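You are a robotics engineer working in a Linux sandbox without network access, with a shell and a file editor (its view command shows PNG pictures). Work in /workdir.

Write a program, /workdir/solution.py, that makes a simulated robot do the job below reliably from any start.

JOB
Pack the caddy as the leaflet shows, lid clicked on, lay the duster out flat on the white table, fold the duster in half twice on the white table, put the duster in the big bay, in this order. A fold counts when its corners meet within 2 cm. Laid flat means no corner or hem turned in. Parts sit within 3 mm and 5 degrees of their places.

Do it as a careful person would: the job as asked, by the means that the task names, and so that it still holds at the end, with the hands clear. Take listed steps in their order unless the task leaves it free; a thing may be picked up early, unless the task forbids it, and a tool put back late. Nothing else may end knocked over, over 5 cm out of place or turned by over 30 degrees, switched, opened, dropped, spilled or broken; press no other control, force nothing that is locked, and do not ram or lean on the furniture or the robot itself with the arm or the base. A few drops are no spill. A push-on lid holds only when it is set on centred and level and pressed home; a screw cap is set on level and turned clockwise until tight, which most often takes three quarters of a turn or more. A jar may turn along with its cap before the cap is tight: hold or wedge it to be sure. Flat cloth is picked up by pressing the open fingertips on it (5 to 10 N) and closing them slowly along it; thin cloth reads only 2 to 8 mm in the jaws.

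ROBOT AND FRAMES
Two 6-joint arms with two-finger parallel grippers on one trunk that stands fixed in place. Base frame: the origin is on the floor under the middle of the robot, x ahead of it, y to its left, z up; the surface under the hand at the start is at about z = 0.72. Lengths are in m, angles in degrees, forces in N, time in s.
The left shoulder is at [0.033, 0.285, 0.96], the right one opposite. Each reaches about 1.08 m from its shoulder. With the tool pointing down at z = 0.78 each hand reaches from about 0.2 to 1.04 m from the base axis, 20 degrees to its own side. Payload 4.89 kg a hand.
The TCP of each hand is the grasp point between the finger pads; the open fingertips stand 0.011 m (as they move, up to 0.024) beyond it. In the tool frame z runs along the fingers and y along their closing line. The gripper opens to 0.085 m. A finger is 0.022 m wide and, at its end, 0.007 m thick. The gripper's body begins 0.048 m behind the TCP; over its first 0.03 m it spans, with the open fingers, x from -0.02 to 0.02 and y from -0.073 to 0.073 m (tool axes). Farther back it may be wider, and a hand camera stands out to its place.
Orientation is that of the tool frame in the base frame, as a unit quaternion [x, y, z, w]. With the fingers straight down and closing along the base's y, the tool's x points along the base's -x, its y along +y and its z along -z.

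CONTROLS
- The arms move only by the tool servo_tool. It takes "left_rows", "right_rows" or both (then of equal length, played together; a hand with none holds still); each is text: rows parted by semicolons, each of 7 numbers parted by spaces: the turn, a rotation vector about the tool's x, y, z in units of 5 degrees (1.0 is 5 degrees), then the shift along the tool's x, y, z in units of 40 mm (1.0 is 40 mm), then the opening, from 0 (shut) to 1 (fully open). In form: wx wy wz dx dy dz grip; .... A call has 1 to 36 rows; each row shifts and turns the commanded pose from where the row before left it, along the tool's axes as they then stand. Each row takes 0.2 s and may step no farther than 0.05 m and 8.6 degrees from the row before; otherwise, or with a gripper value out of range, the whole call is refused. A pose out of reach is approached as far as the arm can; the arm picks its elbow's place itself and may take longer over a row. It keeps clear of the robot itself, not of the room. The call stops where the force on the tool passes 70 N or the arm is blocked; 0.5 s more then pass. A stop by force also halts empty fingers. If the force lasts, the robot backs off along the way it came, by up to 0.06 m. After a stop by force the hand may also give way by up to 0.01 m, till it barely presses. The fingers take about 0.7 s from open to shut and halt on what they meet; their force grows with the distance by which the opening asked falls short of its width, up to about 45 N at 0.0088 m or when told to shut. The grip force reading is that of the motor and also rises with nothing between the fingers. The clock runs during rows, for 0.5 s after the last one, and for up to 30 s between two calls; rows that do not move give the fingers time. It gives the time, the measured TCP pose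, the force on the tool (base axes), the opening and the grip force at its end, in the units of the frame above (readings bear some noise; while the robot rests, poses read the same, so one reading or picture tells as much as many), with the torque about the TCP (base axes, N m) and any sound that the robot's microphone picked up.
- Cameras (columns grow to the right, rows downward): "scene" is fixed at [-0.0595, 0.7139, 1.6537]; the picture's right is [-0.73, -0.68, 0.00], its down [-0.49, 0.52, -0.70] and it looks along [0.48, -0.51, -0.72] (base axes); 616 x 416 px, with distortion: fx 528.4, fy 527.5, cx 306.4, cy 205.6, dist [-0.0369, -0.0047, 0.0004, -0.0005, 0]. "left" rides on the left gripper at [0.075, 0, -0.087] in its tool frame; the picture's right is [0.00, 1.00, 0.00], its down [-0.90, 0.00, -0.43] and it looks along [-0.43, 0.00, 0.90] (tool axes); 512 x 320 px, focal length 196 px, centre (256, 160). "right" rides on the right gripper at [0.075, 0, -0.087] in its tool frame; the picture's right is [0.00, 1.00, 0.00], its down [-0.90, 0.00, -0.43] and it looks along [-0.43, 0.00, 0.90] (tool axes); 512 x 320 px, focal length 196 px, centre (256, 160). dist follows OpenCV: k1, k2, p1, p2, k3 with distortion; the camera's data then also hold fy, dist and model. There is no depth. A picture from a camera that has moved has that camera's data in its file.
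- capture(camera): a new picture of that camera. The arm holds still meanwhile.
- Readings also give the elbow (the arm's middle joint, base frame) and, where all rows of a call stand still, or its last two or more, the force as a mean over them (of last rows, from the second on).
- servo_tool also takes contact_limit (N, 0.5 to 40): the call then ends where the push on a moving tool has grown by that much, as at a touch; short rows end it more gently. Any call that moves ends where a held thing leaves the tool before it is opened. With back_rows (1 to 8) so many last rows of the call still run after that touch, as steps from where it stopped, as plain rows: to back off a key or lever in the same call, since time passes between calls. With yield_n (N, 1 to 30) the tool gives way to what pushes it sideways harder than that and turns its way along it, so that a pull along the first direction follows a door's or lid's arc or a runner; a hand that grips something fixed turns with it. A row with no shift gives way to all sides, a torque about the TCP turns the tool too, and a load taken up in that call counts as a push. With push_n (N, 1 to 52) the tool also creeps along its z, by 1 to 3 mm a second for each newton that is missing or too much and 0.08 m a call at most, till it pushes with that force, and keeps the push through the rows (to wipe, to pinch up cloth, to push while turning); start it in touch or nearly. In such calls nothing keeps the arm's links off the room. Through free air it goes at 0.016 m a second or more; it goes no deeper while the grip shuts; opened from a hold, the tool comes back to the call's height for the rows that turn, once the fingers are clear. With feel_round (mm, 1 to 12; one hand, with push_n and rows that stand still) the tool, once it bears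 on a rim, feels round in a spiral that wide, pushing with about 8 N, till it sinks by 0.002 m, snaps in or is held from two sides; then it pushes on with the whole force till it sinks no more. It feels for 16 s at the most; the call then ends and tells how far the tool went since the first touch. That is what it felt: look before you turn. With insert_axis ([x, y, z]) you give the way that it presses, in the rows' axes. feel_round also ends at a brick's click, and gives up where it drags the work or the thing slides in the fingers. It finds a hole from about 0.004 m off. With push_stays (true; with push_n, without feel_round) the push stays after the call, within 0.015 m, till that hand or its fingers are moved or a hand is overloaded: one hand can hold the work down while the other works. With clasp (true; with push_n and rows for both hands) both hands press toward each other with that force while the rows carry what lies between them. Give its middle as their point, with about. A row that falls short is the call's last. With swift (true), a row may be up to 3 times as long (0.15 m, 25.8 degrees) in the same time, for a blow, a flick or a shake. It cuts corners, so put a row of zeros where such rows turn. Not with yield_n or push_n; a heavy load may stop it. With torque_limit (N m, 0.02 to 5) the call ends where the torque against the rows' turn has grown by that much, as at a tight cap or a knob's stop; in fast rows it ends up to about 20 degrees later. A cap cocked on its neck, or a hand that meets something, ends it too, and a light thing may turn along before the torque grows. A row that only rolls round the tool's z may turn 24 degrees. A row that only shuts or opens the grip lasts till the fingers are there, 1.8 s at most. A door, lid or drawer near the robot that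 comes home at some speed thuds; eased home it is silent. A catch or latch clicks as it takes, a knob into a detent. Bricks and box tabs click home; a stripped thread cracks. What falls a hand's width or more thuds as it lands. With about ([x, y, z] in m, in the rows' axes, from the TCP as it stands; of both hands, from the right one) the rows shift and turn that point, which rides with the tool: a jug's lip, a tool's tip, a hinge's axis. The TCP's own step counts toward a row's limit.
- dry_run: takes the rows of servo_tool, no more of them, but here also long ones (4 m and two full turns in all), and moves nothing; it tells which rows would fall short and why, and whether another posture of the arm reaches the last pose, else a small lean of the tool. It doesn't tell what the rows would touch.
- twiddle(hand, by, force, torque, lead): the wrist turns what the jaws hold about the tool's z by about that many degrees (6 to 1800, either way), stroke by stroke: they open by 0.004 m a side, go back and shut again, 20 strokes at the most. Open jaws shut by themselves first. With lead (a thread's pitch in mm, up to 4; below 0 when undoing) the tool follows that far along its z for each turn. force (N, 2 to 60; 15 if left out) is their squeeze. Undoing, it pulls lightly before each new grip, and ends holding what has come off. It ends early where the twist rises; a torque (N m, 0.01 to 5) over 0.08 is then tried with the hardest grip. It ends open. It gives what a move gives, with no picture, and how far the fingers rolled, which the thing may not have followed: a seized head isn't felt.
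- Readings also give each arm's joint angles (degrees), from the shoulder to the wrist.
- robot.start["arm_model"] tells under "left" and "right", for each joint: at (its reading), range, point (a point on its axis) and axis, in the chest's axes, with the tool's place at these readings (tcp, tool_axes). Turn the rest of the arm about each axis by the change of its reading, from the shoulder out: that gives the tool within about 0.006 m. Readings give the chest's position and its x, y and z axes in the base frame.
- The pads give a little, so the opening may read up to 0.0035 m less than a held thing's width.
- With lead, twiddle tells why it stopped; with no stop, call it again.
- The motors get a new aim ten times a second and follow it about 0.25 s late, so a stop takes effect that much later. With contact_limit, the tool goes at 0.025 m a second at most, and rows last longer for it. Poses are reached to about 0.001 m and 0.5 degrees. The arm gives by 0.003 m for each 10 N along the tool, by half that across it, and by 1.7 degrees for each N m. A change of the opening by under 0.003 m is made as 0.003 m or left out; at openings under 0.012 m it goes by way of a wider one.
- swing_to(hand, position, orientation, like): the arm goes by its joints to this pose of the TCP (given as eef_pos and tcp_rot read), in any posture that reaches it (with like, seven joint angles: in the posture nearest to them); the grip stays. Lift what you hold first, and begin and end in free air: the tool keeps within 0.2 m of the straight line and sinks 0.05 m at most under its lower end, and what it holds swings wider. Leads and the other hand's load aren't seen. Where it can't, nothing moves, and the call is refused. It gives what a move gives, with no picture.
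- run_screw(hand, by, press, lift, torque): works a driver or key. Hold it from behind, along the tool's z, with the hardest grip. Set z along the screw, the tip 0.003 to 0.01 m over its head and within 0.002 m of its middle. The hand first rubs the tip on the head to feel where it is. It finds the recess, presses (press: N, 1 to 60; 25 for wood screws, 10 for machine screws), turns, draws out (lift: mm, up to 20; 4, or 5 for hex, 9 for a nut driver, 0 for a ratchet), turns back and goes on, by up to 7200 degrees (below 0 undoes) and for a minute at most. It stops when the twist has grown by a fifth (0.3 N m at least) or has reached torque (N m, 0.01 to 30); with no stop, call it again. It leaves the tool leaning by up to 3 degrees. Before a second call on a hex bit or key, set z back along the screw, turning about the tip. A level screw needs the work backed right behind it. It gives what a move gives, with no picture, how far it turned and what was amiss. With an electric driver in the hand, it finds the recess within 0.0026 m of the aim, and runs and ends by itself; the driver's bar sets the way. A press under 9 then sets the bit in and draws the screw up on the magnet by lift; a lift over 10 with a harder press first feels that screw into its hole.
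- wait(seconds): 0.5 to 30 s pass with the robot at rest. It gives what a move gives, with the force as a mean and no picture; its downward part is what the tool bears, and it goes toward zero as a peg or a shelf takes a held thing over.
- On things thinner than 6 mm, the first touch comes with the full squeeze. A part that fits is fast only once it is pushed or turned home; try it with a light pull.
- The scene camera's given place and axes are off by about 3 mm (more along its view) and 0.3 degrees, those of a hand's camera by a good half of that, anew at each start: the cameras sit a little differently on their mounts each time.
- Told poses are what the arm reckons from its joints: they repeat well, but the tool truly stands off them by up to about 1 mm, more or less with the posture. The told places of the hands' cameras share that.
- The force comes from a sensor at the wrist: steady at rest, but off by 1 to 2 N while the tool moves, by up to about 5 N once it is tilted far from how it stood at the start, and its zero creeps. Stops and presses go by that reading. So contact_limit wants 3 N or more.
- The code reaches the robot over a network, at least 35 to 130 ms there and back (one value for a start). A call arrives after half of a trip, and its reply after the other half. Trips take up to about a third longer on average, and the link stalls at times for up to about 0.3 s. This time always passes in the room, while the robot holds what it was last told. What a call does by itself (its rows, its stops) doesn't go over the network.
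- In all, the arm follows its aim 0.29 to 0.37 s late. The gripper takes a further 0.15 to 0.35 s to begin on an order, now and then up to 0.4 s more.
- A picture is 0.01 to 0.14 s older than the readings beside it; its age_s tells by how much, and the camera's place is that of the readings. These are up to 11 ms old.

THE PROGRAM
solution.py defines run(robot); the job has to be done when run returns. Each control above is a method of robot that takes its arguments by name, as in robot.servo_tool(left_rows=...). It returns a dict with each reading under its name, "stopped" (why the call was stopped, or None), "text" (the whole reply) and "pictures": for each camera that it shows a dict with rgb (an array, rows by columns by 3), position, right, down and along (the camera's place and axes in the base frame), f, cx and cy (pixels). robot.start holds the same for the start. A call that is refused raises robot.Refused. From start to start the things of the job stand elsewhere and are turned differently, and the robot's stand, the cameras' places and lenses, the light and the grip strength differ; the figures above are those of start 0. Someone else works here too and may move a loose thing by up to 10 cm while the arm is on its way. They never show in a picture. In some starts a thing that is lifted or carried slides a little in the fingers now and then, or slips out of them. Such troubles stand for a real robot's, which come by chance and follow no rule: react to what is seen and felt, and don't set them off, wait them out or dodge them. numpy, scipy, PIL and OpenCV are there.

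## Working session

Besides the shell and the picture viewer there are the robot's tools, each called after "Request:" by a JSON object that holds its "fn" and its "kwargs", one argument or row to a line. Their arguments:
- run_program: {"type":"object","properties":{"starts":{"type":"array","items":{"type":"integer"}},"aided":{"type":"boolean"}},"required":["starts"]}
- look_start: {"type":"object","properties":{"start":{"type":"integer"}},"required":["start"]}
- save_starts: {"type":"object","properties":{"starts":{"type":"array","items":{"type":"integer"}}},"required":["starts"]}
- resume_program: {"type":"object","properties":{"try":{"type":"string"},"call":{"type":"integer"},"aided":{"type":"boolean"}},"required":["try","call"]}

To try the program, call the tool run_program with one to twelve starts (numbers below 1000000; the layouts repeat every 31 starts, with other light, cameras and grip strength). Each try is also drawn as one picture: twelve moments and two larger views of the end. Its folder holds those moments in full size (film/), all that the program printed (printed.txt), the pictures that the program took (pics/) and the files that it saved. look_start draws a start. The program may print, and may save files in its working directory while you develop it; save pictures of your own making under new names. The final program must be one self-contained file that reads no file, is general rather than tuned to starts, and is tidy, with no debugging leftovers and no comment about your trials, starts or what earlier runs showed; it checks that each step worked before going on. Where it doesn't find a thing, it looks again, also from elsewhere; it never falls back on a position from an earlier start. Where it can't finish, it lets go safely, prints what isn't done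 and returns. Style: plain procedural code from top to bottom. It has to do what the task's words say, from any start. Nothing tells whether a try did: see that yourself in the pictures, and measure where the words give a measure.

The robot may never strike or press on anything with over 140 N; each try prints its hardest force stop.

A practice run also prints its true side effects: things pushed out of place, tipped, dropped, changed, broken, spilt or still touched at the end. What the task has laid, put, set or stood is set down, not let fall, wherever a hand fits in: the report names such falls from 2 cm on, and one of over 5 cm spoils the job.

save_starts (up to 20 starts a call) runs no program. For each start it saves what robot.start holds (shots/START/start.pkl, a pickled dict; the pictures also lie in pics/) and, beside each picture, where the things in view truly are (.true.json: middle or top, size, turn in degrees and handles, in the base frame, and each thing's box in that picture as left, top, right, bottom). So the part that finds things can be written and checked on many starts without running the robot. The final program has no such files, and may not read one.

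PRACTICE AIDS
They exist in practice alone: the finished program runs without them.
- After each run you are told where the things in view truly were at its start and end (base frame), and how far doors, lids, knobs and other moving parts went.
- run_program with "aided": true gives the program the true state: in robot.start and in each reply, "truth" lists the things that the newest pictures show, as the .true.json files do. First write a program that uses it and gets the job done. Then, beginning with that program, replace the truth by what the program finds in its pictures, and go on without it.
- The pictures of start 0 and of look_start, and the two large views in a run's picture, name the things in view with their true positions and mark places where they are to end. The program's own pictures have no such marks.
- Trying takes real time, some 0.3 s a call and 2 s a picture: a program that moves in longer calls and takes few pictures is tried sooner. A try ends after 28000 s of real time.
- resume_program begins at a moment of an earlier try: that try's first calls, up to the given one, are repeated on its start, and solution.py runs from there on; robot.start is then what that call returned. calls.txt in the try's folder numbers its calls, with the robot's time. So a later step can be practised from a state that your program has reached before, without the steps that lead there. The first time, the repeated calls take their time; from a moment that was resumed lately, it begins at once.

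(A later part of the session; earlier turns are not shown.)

```bash
cd /workdir && wc -l src/*.py dev/*.py && cat src/a_motion.py src/b_pictures.py
```

```text
   262 src/a_motion.py
   109 src/b_pictures.py
   233 src/c_things.py
   361 src/d_packing.py
    92 src/e_duster_look.py
   306 src/f_duster.py
    10 dev/build.py
    17 dev/env.py
    28 dev/geo.py
    18 dev/heaps.py
    80 dev/lib0.py
    17 dev/mont.py
    11 dev/pk.py
    20 dev/t.py
    19 dev/tab.py
    18 dev/vc.py
    49 dev/wrap.py
    93 dev/x1.py
   111 dev/x2.py
    90 dev/x3.py
    19 dev/x4.py
    50 dev/x5.py
    12 dev/x6.py
  2025 total
"""Pack the polishing caddy, then lay out the duster, fold it twice and put it in the big bay."""
import math

import cv2
import numpy as np
from scipy import ndimage
from scipy.optimize import least_squares
from scipy.spatial.transform import Rotation

HANDS = ("left", "right")
SIDE = {"left": 1.0, "right": -1.0}
TABLE_Z = 0.72
FULL_OPEN = 0.085
CAMERA_ON_TOOL = np.array([0.075, 0.0, -0.087])

# What the program knows: the newest readings, what each hand was last told, and what it has seen.
now = {}


class Trouble(Exception):
    """A step that could not be done."""


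# ---------------------------------------------------------------- geometry
# A pose is [x, y, z, yaw, lean x, lean y]: the TCP, the turn about the fingers' axis (0: closing
# along the base's y), and the degrees by which the fingers point ahead and to the left of down.

def unit(v):
    v = np.asarray(v, float)
    return v / max(np.linalg.norm(v), 1e-12)


def length(v):
    return float(np.linalg.norm(v))


def heading(v):
    return math.degrees(math.atan2(v[1], v[0]))


def toward(degrees):
    return np.array([math.cos(math.radians(degrees)), math.sin(math.radians(degrees))])


def leftward(v):
    return np.array([-v[1], v[0]])


def wrap(angle, period=360.0):
    return (angle + period / 2) % period - period / 2


def turn(vector_in_degrees):
    return Rotation.from_rotvec(vector_in_degrees, degrees=True).as_matrix()


def pose(xy, z, yaw=0.0, lean=(0.0, 0.0)):
    return np.array([xy[0], xy[1], z, yaw, lean[0], lean[1]], float)


def raised(p, by):
    return p + [0, 0, by, 0, 0, 0]


def at_height(p, z):
    return raised(p, z - p[2])


def shifted(p, by):
    return p + [by[0], by[1], 0, 0, 0, 0]


def spun(v, degrees):
    v, (c, s) = np.asarray(v, float), toward(degrees)
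    return np.stack([c * v[..., 0] - s * v[..., 1], s * v[..., 0] + c * v[..., 1]], -1)


def axes(p):
    return turn([p[5], -p[4], 0]) @ turn([0, 0, p[3]]) @ np.diag([-1.0, 1.0, -1.0])


def pose_from_axes(position, frame, near_yaw):
    z = frame[:, 2]
    lean = unit(z[:2]) * math.degrees(math.atan2(length(z[:2]), -z[2]))
    upright = turn([lean[1], -lean[0], 0]).T @ frame
    return pose(position, position[2], near_yaw + wrap(heading(-upright[:, 0]) - near_yaw), lean)


def tip_length(width):
    """How far the fingertips stand beyond the TCP at an opening; they swing on an arc."""
    return math.sqrt(0.057 ** 2 - (width / 2 - 0.006) ** 2) - 0.0327


def tips_pose(xy, z, yaw, lean, gap):
    """The pose that puts the lowest edge of the fingertips at height z over xy."""
    p = pose(xy, z, yaw, lean)
    frame = axes(p)
    p[:3] -= frame[:, 2] * tip_length(gap)
    return raised(p, 0.011 * abs(frame[2, 0]) + (gap / 2 + 0.007) * abs(frame[2, 1]))


def arm_stretch(hand, p):
    """For a pose: how far the wrist is from the shoulder, and the angle of the last joint."""
    frame = axes(p)
    wrist = p[:3] - 0.242 * frame[:, 2] - now["shoulder"][hand]
    offset = math.degrees(math.asin(min(1.0, 0.134 / length(wrist[:2]))))
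    ahead = toward(heading(wrist) + SIDE[hand] * offset)
    across = np.append(leftward(ahead), 0.0)
    link = unit(np.cross(frame[:, 2], across))
    inner = wrist - 0.1 * link
    roll = math.degrees(math.atan2(-link @ frame[:, 1], -link @ frame[:, 0]))
    rough = p[3] - heading(ahead)
    return math.hypot(inner[:2] @ ahead, inner[2]), rough + wrap(roll - rough)


def reachable(hand, p, margin=0.0):
    stretch, roll = arm_stretch(hand, p)
    return 0.2 < stretch < 0.805 - margin and abs(roll) < 168


def outward(hand, p):
    return unit(p[:2] - now["shoulder"][hand][:2])


def leaned_to_reach(hand, p, most=45):
    """The pose, with the fingers pointing away from the shoulder as far as is needed to reach it."""
    for extra in range(0, most + 1, 3):
        leaned = np.concatenate([p[:4], p[4:] + extra * outward(hand, p)])
        if arm_stretch(hand, leaned)[0] < 0.8:
            break
    return leaned


def level_pose(hand, xy, z, yaw, gap, lean=(0.0, 0.0)):
    """A pose with both fingertips level over xy, leaning only as far as reach asks; None if there is none."""
    way = toward(yaw) * math.copysign(1.0, toward(yaw) @ outward(hand, np.asarray(xy)))
    for extra in range(0, 31, 5):
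        p = tips_pose(xy, z, yaw, np.array(lean) + way * extra, gap)
        if reachable(hand, p):
            return p
    return None


def rest_pose(hand):
    return pose([0.45, 0.45 if hand == "left" else -0.57], 1.08)


# ---------------------------------------------------------------- moving

def note(reply):
    now.update({key: value for key, value in reply.items() if key != "pictures"})
    now["clicks"] += sum(sound in line for line in reply.get("text", "").splitlines() if line.startswith("heard")
                         for sound in ("snap", "click"))
    return reply


def where(hand):
    frame = Rotation.from_quat(now[hand + "_tcp_rot"]).as_matrix()
    return pose_from_axes(np.array(now[hand + "_eef_pos"]), frame, now["yaw"][hand])


def tips(hand):
    p = where(hand)
    return p[:3] + axes(p)[:, 2] * tip_length(width(hand))


def width(hand):
    return now[hand + "_grip_width"]


def force(hand):
    return np.array(now[hand + "_force"])


def row_text(a, b, opening):
    frame = axes(a)
    spin = Rotation.from_matrix(frame.T @ axes(b)).as_rotvec(degrees=True) / 5
    shift = frame.T @ (b[:3] - a[:3]) / 0.04
    return " ".join("%.5f" % v for v in (*spin, *shift, min(1.0, max(0.0, opening / FULL_OPEN))))


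def play(robot, paths, **options):
    """Play, for each hand, a list of (pose, opening), one a row. Gives why it stopped, or None."""
    count = len(next(iter(paths.values())))
    last = {hand: where(hand) for hand in paths}
    for first in range(0, count, 36):
        rows = {}
        for hand, path in paths.items():
            texts = []
            for p, opening in path[first:first + 36]:
                texts.append(row_text(last[hand], p, opening))
                last[hand], now["opening"][hand] = p, opening
            rows[hand + "_rows"] = ";".join(texts)
        reply = note(robot.servo_tool(**rows, **options))
        for hand in paths:
            now["yaw"][hand] = (now["yaw"][hand] + last[hand][3]) / 2
            now["yaw"][hand] = where(hand)[3]
        if reply["stopped"]:
            return reply["stopped"]
    return None


def move(robot, routes, speed=0.22, rest=0, opening=None, **options):
    """Move the hands together through their lists of poses, with a soft start and end."""
    routes = {hand: np.vstack([where(hand), route]) for hand, route in routes.items()}
    cost = np.zeros(len(next(iter(routes.values()))) - 1)
    for route in routes.values():
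        legs = np.diff(route, axis=0)
        turning = np.abs(legs[:, 3]) + np.linalg.norm(legs[:, 4:], axis=1)
        cost = np.maximum(cost, np.maximum(np.linalg.norm(legs[:, :3], axis=1) / (0.2 * speed), turning / 8.3))
    marks = np.concatenate([[0.0], np.cumsum(cost + 1e-6)])
    strides = np.ones(max(1, math.ceil(marks[-1])))
    if marks[-1] > 2:
        strides = np.concatenate([[0.5], strides[1:], [0.5]])
    times = np.cumsum(np.concatenate([strides, np.zeros(rest)])) / strides.sum() * marks[-1]
    paths = {}
    for hand, route in routes.items():
        gap = now["opening"][hand] if opening is None else opening
        paths[hand] = [(p, gap) for p in np.stack([np.interp(times, marks, c) for c in route.T], 1)]
    return play(robot, paths, **options)


def miss(hand, p):
    """How far the hand is from a pose, with 1 degree counted as 1 mm."""
    error = where(hand) - p
    return max(length(error[:3]), length(error[3:]) / 1000)


def go(robot, routes, **options):
    """Move through free air and make sure that the hands got there."""
    stopped = move(robot, routes, **options)
    ends = {hand: np.atleast_2d(route)[-1] for hand, route in routes.items()}
    if not stopped and any(miss(hand, end) > 0.006 for hand, end in ends.items()):
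        stopped = move(robot, ends, **{**options, "rest": 1})
    if stopped or any(miss(hand, end) > 0.008 for hand, end in ends.items()):
        raise Trouble("the arm did not get where it was sent" + (" (%s)" % stopped if stopped else ""))


def settle(robot, hand, p):
    """Correct the last fraction of a millimetre."""
    for _ in range(3):
        if miss(hand, p) > 0.0003:
            go(robot, {hand: p}, rest=1)


def set_jaws(robot, hands, opening, rows=1, **options):
    paths = {}
    for hand in hands:
        gaps = np.linspace(min(width(hand), FULL_OPEN), opening, rows + 1)[1:]
        paths[hand] = [(where(hand), gap) for gap in gaps]
    return play(robot, paths, **options)


def begin(robot):
    now.clear()
    now.update({"clicks": 0, "places": {}, "feet": {}, "in holder": {"brush", "stick"}, "packed": [], "jaws off": 0.0})
    note(robot.start)
    now["mount"] = {hand: np.zeros(6) for hand in HANDS}
    now["yaw"] = {hand: 0.0 for hand in HANDS}
    now["opening"] = {hand: FULL_OPEN for hand in HANDS}
    chest = np.array(robot.start["chest position"])
    now["shoulder"] = {hand: chest + [0.06, 0.42 * SIDE[hand], 0.0] for hand in HANDS}


# ---------------------------------------------------------------- pictures

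def snap(robot, hand):
    """A picture from a hand's camera, with the hand's pose and a mask of what its gripper leaves free."""
    view = dict(robot.capture(camera=hand)["pictures"][hand])
    view["hand"], view["pose"], view["width"] = hand, where(hand), width(hand)
    view = remounted(view, now["mount"][hand])
    view["free"] = gripper_free(view)
    view["colour"] = balanced(view)
    return view


def remounted(view, error):
    """The view from a camera that sits off by this shift (m) and turn (degrees) in its own axes."""
    frame = np.stack([view["right"], view["down"], view["along"]], 1).astype(float)
    right, down, along = (frame @ turn(error[3:])).T
    return dict(view, position=view["position"] + frame @ error[:3], right=right, down=down, along=along)


def gripper_free(view):
    """Where in a hand's picture the gripper itself is not."""
    rows, columns = view["rgb"].shape[:2]
    half = view["width"] / 2
    reach = tip_length(view["width"])
    hidden = np.zeros((rows, columns), np.uint8)
    frame, tcp = axes(view["pose"]), view["pose"][:3]
    pad = [(x, y, z) for x in (-0.014, 0.014) for y in (half - 0.002, half + 0.011) for z in (reach + 0.003, -0.02)]
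    link = [(x, y, z) for x in (-0.016, 0.018) for y, z in ((half - 0.003, reach - 0.03), (half + 0.022, reach - 0.026),
                                                           (0.075, -0.06), (0.012, -0.055))]
    body = [(x, y, z) for x in (-0.03, 0.022) for y in (0.0, 0.045) for z in (-0.046, -0.06)]
    for part in (pad, link, body):
        for side in (-1, 1):
            points = project(view, tcp + (np.array(part) * [1, side, 1]) @ frame.T)
            cv2.fillConvexPoly(hidden, cv2.convexHull(np.round(points).astype(np.int32)), 1)
    return hidden == 0


def balanced(view):
    """The picture's colours, scaled so that the white table reads about (1, 1, 1)."""
    rgb = view["rgb"].astype(np.float32)
    pixels = rgb[view["free"]][::7]
    red, green, blue = pixels.T
    total = red + green + blue + 1
    pale = (np.abs((red - blue) / total - 0.04) < 0.085) & (np.abs((2 * green - red - blue) / total) < 0.05) & (blue > 70)
    if pale.mean() > 0.1:
        now["white", view["hand"]] = np.median(pixels[pale], axis=0)
    return rgb / now.get(("white", view["hand"]), np.float32([195, 183, 170]))


def project(view, points):
    """The pixels (column, row) at which points of the base frame show."""
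    d = np.asarray(points, float) - view["position"]
    depth = np.maximum(d @ view["along"], 1e-3)
    return np.stack([view["f"] * (d @ view["right"]) / depth + view["cx"] - 0.5,
                     view["f"] * (d @ view["down"]) / depth + view["cy"] - 0.5], -1)


def on_level(view, pixels, z):
    """The points at height z that show at these pixels."""
    pixels = np.asarray(pixels, float)
    rays = (view["along"] + (pixels[..., :1] + 0.5 - view["cx"]) / view["f"] * view["right"]
            + (pixels[..., 1:] + 0.5 - view["cy"]) / view["f"] * view["down"])
    return view["position"] + rays * (z - view["position"][2]) / np.minimum(rays[..., 2:], -1e-3)


def make_grid(low, high, cell):
    """A map of the table: rows run along x and columns along y."""
    shape = np.ceil((np.array(high[:2]) - low[:2]) / cell).astype(int)
    return {"low": np.array(low[:2], float), "cell": cell, "shape": tuple(shape)}


def grid_places(grid, cells=None):
    cells = np.moveaxis(np.indices(grid["shape"]), 0, -1) if cells is None else np.asarray(cells, float)
    return grid["low"] + cells * grid["cell"]


def grid_sample(grid, values, places, outside=0.0):
    cells = (np.asarray(places, float)[..., :2] - grid["low"]) / grid["cell"]
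    return ndimage.map_coordinates(values.astype(np.float32), np.moveaxis(np.atleast_2d(cells), -1, 0),
                                   order=1, cval=outside)


def with_height(places, z):
    places = np.asarray(places, float)[..., :2]
    return np.concatenate([places, np.full(places.shape[:-1] + (1,), z)], -1)


def from_above(view, grid, z):
    """A picture redrawn on a map at height z, and the cells that it really shows."""
    pixels = project(view, with_height(grid_places(grid), z)).astype(np.float32)
    colour = cv2.remap(view["colour"], pixels[..., 0], pixels[..., 1], cv2.INTER_LINEAR)
    seen = cv2.remap(view["free"].astype(np.float32), pixels[..., 0], pixels[..., 1], cv2.INTER_LINEAR) > 0.999
    return colour, seen


def viewpoint(hand, target, height, yaw=0.0, slant=0.0):
    """A pose from which the camera, this high over the target, has it in the picture's clear upper part."""
    ahead = toward(yaw)
    for back in np.arange(0.0, 0.5, 0.03):
        away = unit(np.array(target[:2]) - now["shoulder"][hand][:2])
        camera = np.append(target[:2] - ahead * height * math.tan(math.radians(slant)) - away * back, TABLE_Z + height)
        sight = np.array(target[:2]) - camera[:2]
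        p = pose(camera, 0.0, yaw, unit(sight) * math.degrees(math.atan2(length(sight), height)) - 10 * ahead)
        p[:3] = camera - axes(p) @ CAMERA_ON_TOOL
        if arm_stretch(hand, p)[0] < 0.8:
            break
    return p
```

```bash
cd /workdir && cat src/c_things.py
```

```text
# ---------------------------------------------------------------- the caddy and its parts
# A place is [x, y, heading of the thing's length]. The caddy's own axes run from its middle
# toward the big bay and to the left; seats are given in them.

FLOOR_Z, PLATE_Z, WALL_Z, HOLDER_Z = 0.726, 0.738, 0.748, 0.74
CADDY_SIZE, HOLDER_SIZE = (0.302, 0.212), (0.09, 0.044)
BAY_MIDDLE = (0.036, 0.0)
PLAY = 0.0012
PARTS = {
    "tin": {"size": (0.052, 0.052), "height": 0.033, "round": True, "grip": 0.016, "seat": (-0.115, 0.070), "rest": FLOOR_Z},
    "lid": {"size": (0.054, 0.054), "height": 0.011, "round": True, "grip": 0.0025, "seat": (-0.115, 0.070), "rest": 0.753},
    "cork": {"size": (0.05, 0.035), "height": 0.03, "round": False, "grip": 0.016, "seat": (-0.115, 0.007), "rest": FLOOR_Z},
    "brush": {"size": (0.016, 0.016), "height": 0.084, "round": True, "grip": 0.022, "seat": (-0.115, -0.083), "rest": FLOOR_Z},
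    "stick": {"size": (0.014, 0.014), "height": 0.06, "round": False, "grip": 0.027, "seat": (-0.115, -0.042), "rest": FLOOR_Z},
}

# Mixes of red, green and blue that read higher on a thing than round it.
WARM, RED, DARK, BROWN = (1.0, 0.0, -1.0), (1.0, -1.6, 0.6), (-0.4, -0.4, -0.2), (0.4, -0.2, -0.8)

# For each thing's top: its size, its height, and the ranges of its colour's depth and hue.
TOPS = {
    "caddy": (CADDY_SIZE, PLATE_Z, (0.1, 0.5), (0.24, 0.65)),
    "holder": (HOLDER_SIZE, HOLDER_Z, (0.12, 0.4), (0.33, 0.75)),
    "cork": ((0.048, 0.033), 0.75, (0.24, 0.55), (0.34, 0.62)),
    "tin": ((0.046, 0.046), 0.753, (0.3, 0.7), (0.16, 0.4)),
    "lid": ((0.052, 0.052), 0.731, (0.12, 1.0), (0.78, 1.6)),
}


def in_base(place, points):
    points = np.asarray(points, float)
    return np.concatenate([place[:2] + spun(points, place[2]), points[..., 2:]], -1)


def seat_of(name):
    caddy = now["places"]["caddy"]
    return np.append(in_base(caddy, PARTS[name]["seat"]), caddy[2])


def solid(size, levels, rounded=False, middle=(0.0, 0.0)):
    """The corners of an upright box or cylinder, at each of the given heights."""
    unit_shape = [toward(a) for a in range(0, 360, 6)] if rounded else [(1, 1), (-1, 1), (-1, -1), (1, -1)]
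    return np.vstack([with_height(np.array(unit_shape) * size / 2 + middle, z) for z in levels])


def part_solid(name, foot, margin=0.0):
    part = PARTS[name]
    return solid(np.array(part["size"]) + 2 * margin, (foot, foot + part["height"] + margin), part["round"])


def outline_model(name, foot=TABLE_Z):
    """A thing's outlines, each as (corners, colour mix, the faces that are no part of it as (axis, value))."""
    if name == "caddy":
        joint = BAY_MIDDLE[0] - 0.115
        blocks = [solid((0.072, CADDY_SIZE[1]), (TABLE_Z, PLATE_Z), middle=(joint - 0.036, 0.0)),
                  solid((0.23, CADDY_SIZE[1]), (TABLE_Z, WALL_Z), middle=BAY_MIDDLE)]
        pockets = [solid(np.array(part["size"]) + PLAY, (PLATE_Z,), part["round"], part["seat"])
                   for part in PARTS.values() if part["rest"] == FLOOR_Z]
        return [(block, WARM, [(0, joint)]) for block in blocks] + [(pocket, DARK, []) for pocket in pockets]
    if name == "holder":
        return [(solid(HOLDER_SIZE, (TABLE_Z, HOLDER_Z)), WARM, [])]
    if name == "tin":
        return [(solid((0.047, 0.047), (foot + 0.0332,), True), WARM, [])]
    if name == "brush":
        return [(solid((0.016, 0.016), (foot + 0.02, foot + 0.042), True), RED, [(2, foot + 0.02), (2, foot + 0.042)])]
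    if name == "stick":
        return [(solid((0.0136, 0.0136), (foot + 0.022, foot + 0.06)), DARK, [(2, foot + 0.022)])]
    if name == "lid":
        return [(solid((0.0525, 0.0525), (foot, foot + 0.0107), True), RED, [])]
    bevelled = [solid((0.0475, 0.032), (foot, foot + 0.03)), solid((0.0495, 0.034), (foot + 0.001, foot + 0.029))]
    return [(np.vstack(bevelled), BROWN, [])]


def covered(view, solids):
    """The view, with these solids counted as hiding what lies behind them."""
    hidden = np.zeros(view["free"].shape, np.uint8)
    for corners in solids:
        if ((corners - view["position"]) @ view["along"]).min() > 0.01:
            cv2.fillConvexPoly(hidden, cv2.convexHull(np.round(project(view, corners)).astype(np.int32)), 1)
    return dict(view, free=view["free"] & (hidden == 0))


def sample(picture, pixels):
    return ndimage.map_coordinates(picture.astype(np.float32), [pixels[..., 1], pixels[..., 0]], order=1)


def find_edges(view, place, model, reach):
    """Search the picture across the model's outlines, `reach` pixels either way.

    Gives the model's points, the outward directions there, the pixels of the edges, and which were found."""
    found = []
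    for corners, mix, unseen in model:
        pixels = project(view, in_base(place, corners))
        hull = cv2.convexHull(pixels.astype(np.float32), returnPoints=False)[:, 0]
        points, normals = [], []
        for i, j in zip(hull, np.roll(hull, -1)):
            span = pixels[j] - pixels[i]
            if length(span) > 2000 or any(np.allclose(corners[[i, j], axis], value) for axis, value in unseen):
                continue
            count = max(1, int(length(span) / 2))
            shares = ((np.arange(count) + 0.5) / count)[slice(1, -1) if count > 4 else slice(None)]
            points += [corners[i] + share * (corners[j] - corners[i]) for share in shares]
            normals += [-leftward(unit(span))] * len(shares)
        if not points:
            continue
        points, normals = np.array(points), np.array(normals)
        steps = np.arange(-reach - 1.5, reach + 1.6, 0.25)
        across = project(view, in_base(place, points))[:, None] + steps[:, None] * normals[:, None]
        shade = view["colour"] @ np.float32(mix)
        profile = sum(sample(shade, across + side * normals[:, None, ::-1] * [1, -1]) for side in (-1, 0, 1)) / 3
        drop = -ndimage.gaussian_filter1d(profile, 2.5, axis=1, order=1, mode="nearest") * 4
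        best = 6 + np.argmax((drop * (1 - 0.4 * (steps / reach) ** 2))[:, 6:-6], axis=1)
        around = best[:, None] + np.arange(-4, 5)
        peak = np.take_along_axis(drop, around, 1)
        weights = np.maximum(peak - 0.6 * peak.max(1, keepdims=True), 1e-9)
        offset = (steps[around] * weights).sum(1) / weights.sum(1)
        shown = sample(view["free"], across).min(1) > 0.99
        edges = across[:, 0] + (offset - steps[0])[:, None] * normals
        found.append([values[shown] for values in (points, normals, edges, peak.max(1) > 0.015)])
    return [np.concatenate(values) for values in zip(*found)] if found else [np.zeros((0, n)) for n in (3, 2, 2)] + [np.zeros(0, bool)]


def fit_outlines(views, place, model, reaches=(6, 3, 2), also=()):
    """Move a place till the model's outlines lie on the pictures' edges, and give what was found.

    `also` may free the thing's "rise" and the camera's error on its "mount". "match" is the share of edges met."""
    scale = np.array([0.004, 0.004, 4.0, 0.004] + [0.002] * 3 + [0.2] * 3)
    loose = np.array([True] * 3 + ["rise" in also] + ["mount" in also] * 6)
    state = np.concatenate([place, np.zeros(7)])
    for reach in reaches:
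        lifted = [(corners + [0, 0, state[3]], mix, [(axis, value + state[3] * (axis == 2)) for axis, value in unseen])
                  for corners, mix, unseen in model]
        edges = [find_edges(remounted(view, state[4:]), state[:3], lifted, reach) for view in views]

        def moved(step):
            trial = state.copy()
            trial[loose] += step * scale[loose]
            return trial

        def misfit(step):
            trial = moved(step)
            rise = [0, 0, trial[3] - state[3]]
            gaps = [((project(remounted(view, trial[4:]), in_base(trial[:3], points + rise)) - pixels) * normals).sum(1)[sharp]
                    for view, (points, normals, pixels, sharp) in zip(views, edges)]
            return np.concatenate(gaps + [0.3 * ((trial - state) / scale)[:4], (trial / scale)[4:]])

        answer = least_squares(misfit, np.zeros(loose.sum()), loss="cauchy", f_scale=reach / 5)
        state = moved(answer.x)
    match = np.sum(np.abs(answer.fun[:-10]) < 0.9) / max(12, sum(len(found[0]) for found in edges))
    return {"place": state[:3], "rise": state[3], "mount": state[4:], "match": match}


def depth_and_hue(colour):
    """How strong a warm colour is (0 on the table), and its hue from yellow (0) to red (1)."""
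    red, green, blue = np.moveaxis(colour, -1, 0)
    return (red - blue) / (red + blue + 0.05), (red - green) / np.maximum(red - blue, 0.02)


def between(values, limits):
    return np.clip(0.5 + np.minimum(values - limits[0], limits[1] - values) / 0.06, 0, 1)


def standing_solid(name, margin=0.0):
    """The corners of a thing where it is known to stand."""
    if name in PARTS:
        corners = part_solid(name, now["feet"][name], margin)
    else:
        size, top = (CADDY_SIZE, WALL_Z) if name == "caddy" else (HOLDER_SIZE, HOLDER_Z)
        corners = solid(np.array(size) + 2 * margin, (TABLE_Z, top))
    return in_base(now["places"][name], corners)


def likely_places(views, name, low, high):
    """The places within a box where a thing's top shows with clear table round it, the best first."""
    size, z, depths, hues = TOPS[name]
    cell, rim = (0.004, 0.016) if name == "caddy" else (0.002, 0.01)
    wooden = [standing_solid(other, 0.002) for other in ("caddy", "holder") if other in now["places"] and name not in (other, "caddy")]
    grid = make_grid(np.array(low) - size[0], np.array(high) + size[0], cell)
    like, count = np.zeros((2,) + grid["shape"], np.float32)
    clutter = np.full(grid["shape"], np.inf, np.float32)
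    for view in views:
        colour, seen = from_above(view, grid, z)
        apart = from_above(covered(view, wooden), grid, z)[1]
        seen = seen if name in ("tin", "lid") else apart
        depth, hue = depth_and_hue(colour)
        like += seen * between(depth, depths) * between(hue, hues)
        count += seen
        clutter = np.where(apart, np.minimum(clutter, 1 - between(depth, (-0.2, 0.11))), clutter)
    like, clutter = np.where(count > 0, like / np.maximum(count, 1), 0.2), np.where(np.isinf(clutter), 0.2, clutter)
    reach = int((length(size) / 2 + 2 * rim) / cell)
    offsets = (np.moveaxis(np.indices((2 * reach + 1,) * 2), 0, -1) - reach) * cell
    angles = [0] if size[0] == size[1] else range(-90, 90, 5 if name == "caddy" else 10)
    scores = []
    for angle in angles:
        local = spun(offsets, -angle)
        beyond = np.linalg.norm(local, axis=-1) - size[0] / 2 if size[0] == size[1] else (np.abs(local) - np.array(size) / 2).max(-1)
        inner, outer = np.float32(beyond < 0), np.float32((beyond > 2 * cell) & (beyond < 2 * cell + rim))
        scores.append(cv2.filter2D(like, -1, inner / inner.sum()) - cv2.filter2D(clutter, -1, outer / outer.sum()))
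    places = grid_places(grid)
    score = np.max(scores, axis=0) * ((places >= low) & (places <= high)).all(-1)
    peaks = np.argwhere((score == ndimage.maximum_filter(score, 15)) & (score > 0.45))
    peaks = sorted(map(tuple, peaks), key=lambda peak: -score[peak])[:3]
    return [np.append(places[peak], angles[int(np.argmax([s[peak] for s in scores]))]) for peak in peaks]


def find_thing(views, name, low, high, reaches):
    """Where a thing stands on the table within a box, or None."""
    for place in likely_places(views, name, low, high):
        fits = [fit_outlines(views, place + [0, 0, about], outline_model(name), reaches) for about in (0, 180)[:1 + (name == "caddy")]]
        fit = max(fits, key=lambda fit: fit["match"])
        log("FIND", name, place, fit["place"], fit["match"])  # dev
        if fit["match"] > 0.45:
            return np.append(fit["place"][:2], wrap(fit["place"][2]))
    return None


def fill_holder(views, holder):
    """Note the holder's place, and those of the brush and the stick in it: the stick is the dark one."""
    ends = [in_base(holder, [way * 0.025, 0.0]) for way in (1, -1)]
    if "holder" in now["places"]:
        stick_first = toward(now["places"]["holder"][2]) @ toward(holder[2]) > 0
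    else:
        shades = []
        for end in ends:
            spots = [(view, project(view, with_height([end], z))) for view in views for z in (0.765, 0.775, 0.782)]
            shades.append(np.median([sample(view["colour"][..., 1], at)[0] for view, at in spots if sample(view["free"], at)[0] > 0.99] or [1.0]))
        stick_first = shades[0] < shades[1]
    now["places"]["holder"] = holder + [0, 0, 0 if stick_first else 180]
    for name, end in zip(("stick", "brush"), ends if stick_first else ends[::-1]):
        if name in now["in holder"]:
            now["places"][name], now["feet"][name] = np.append(end, holder[2]), 0.725
```

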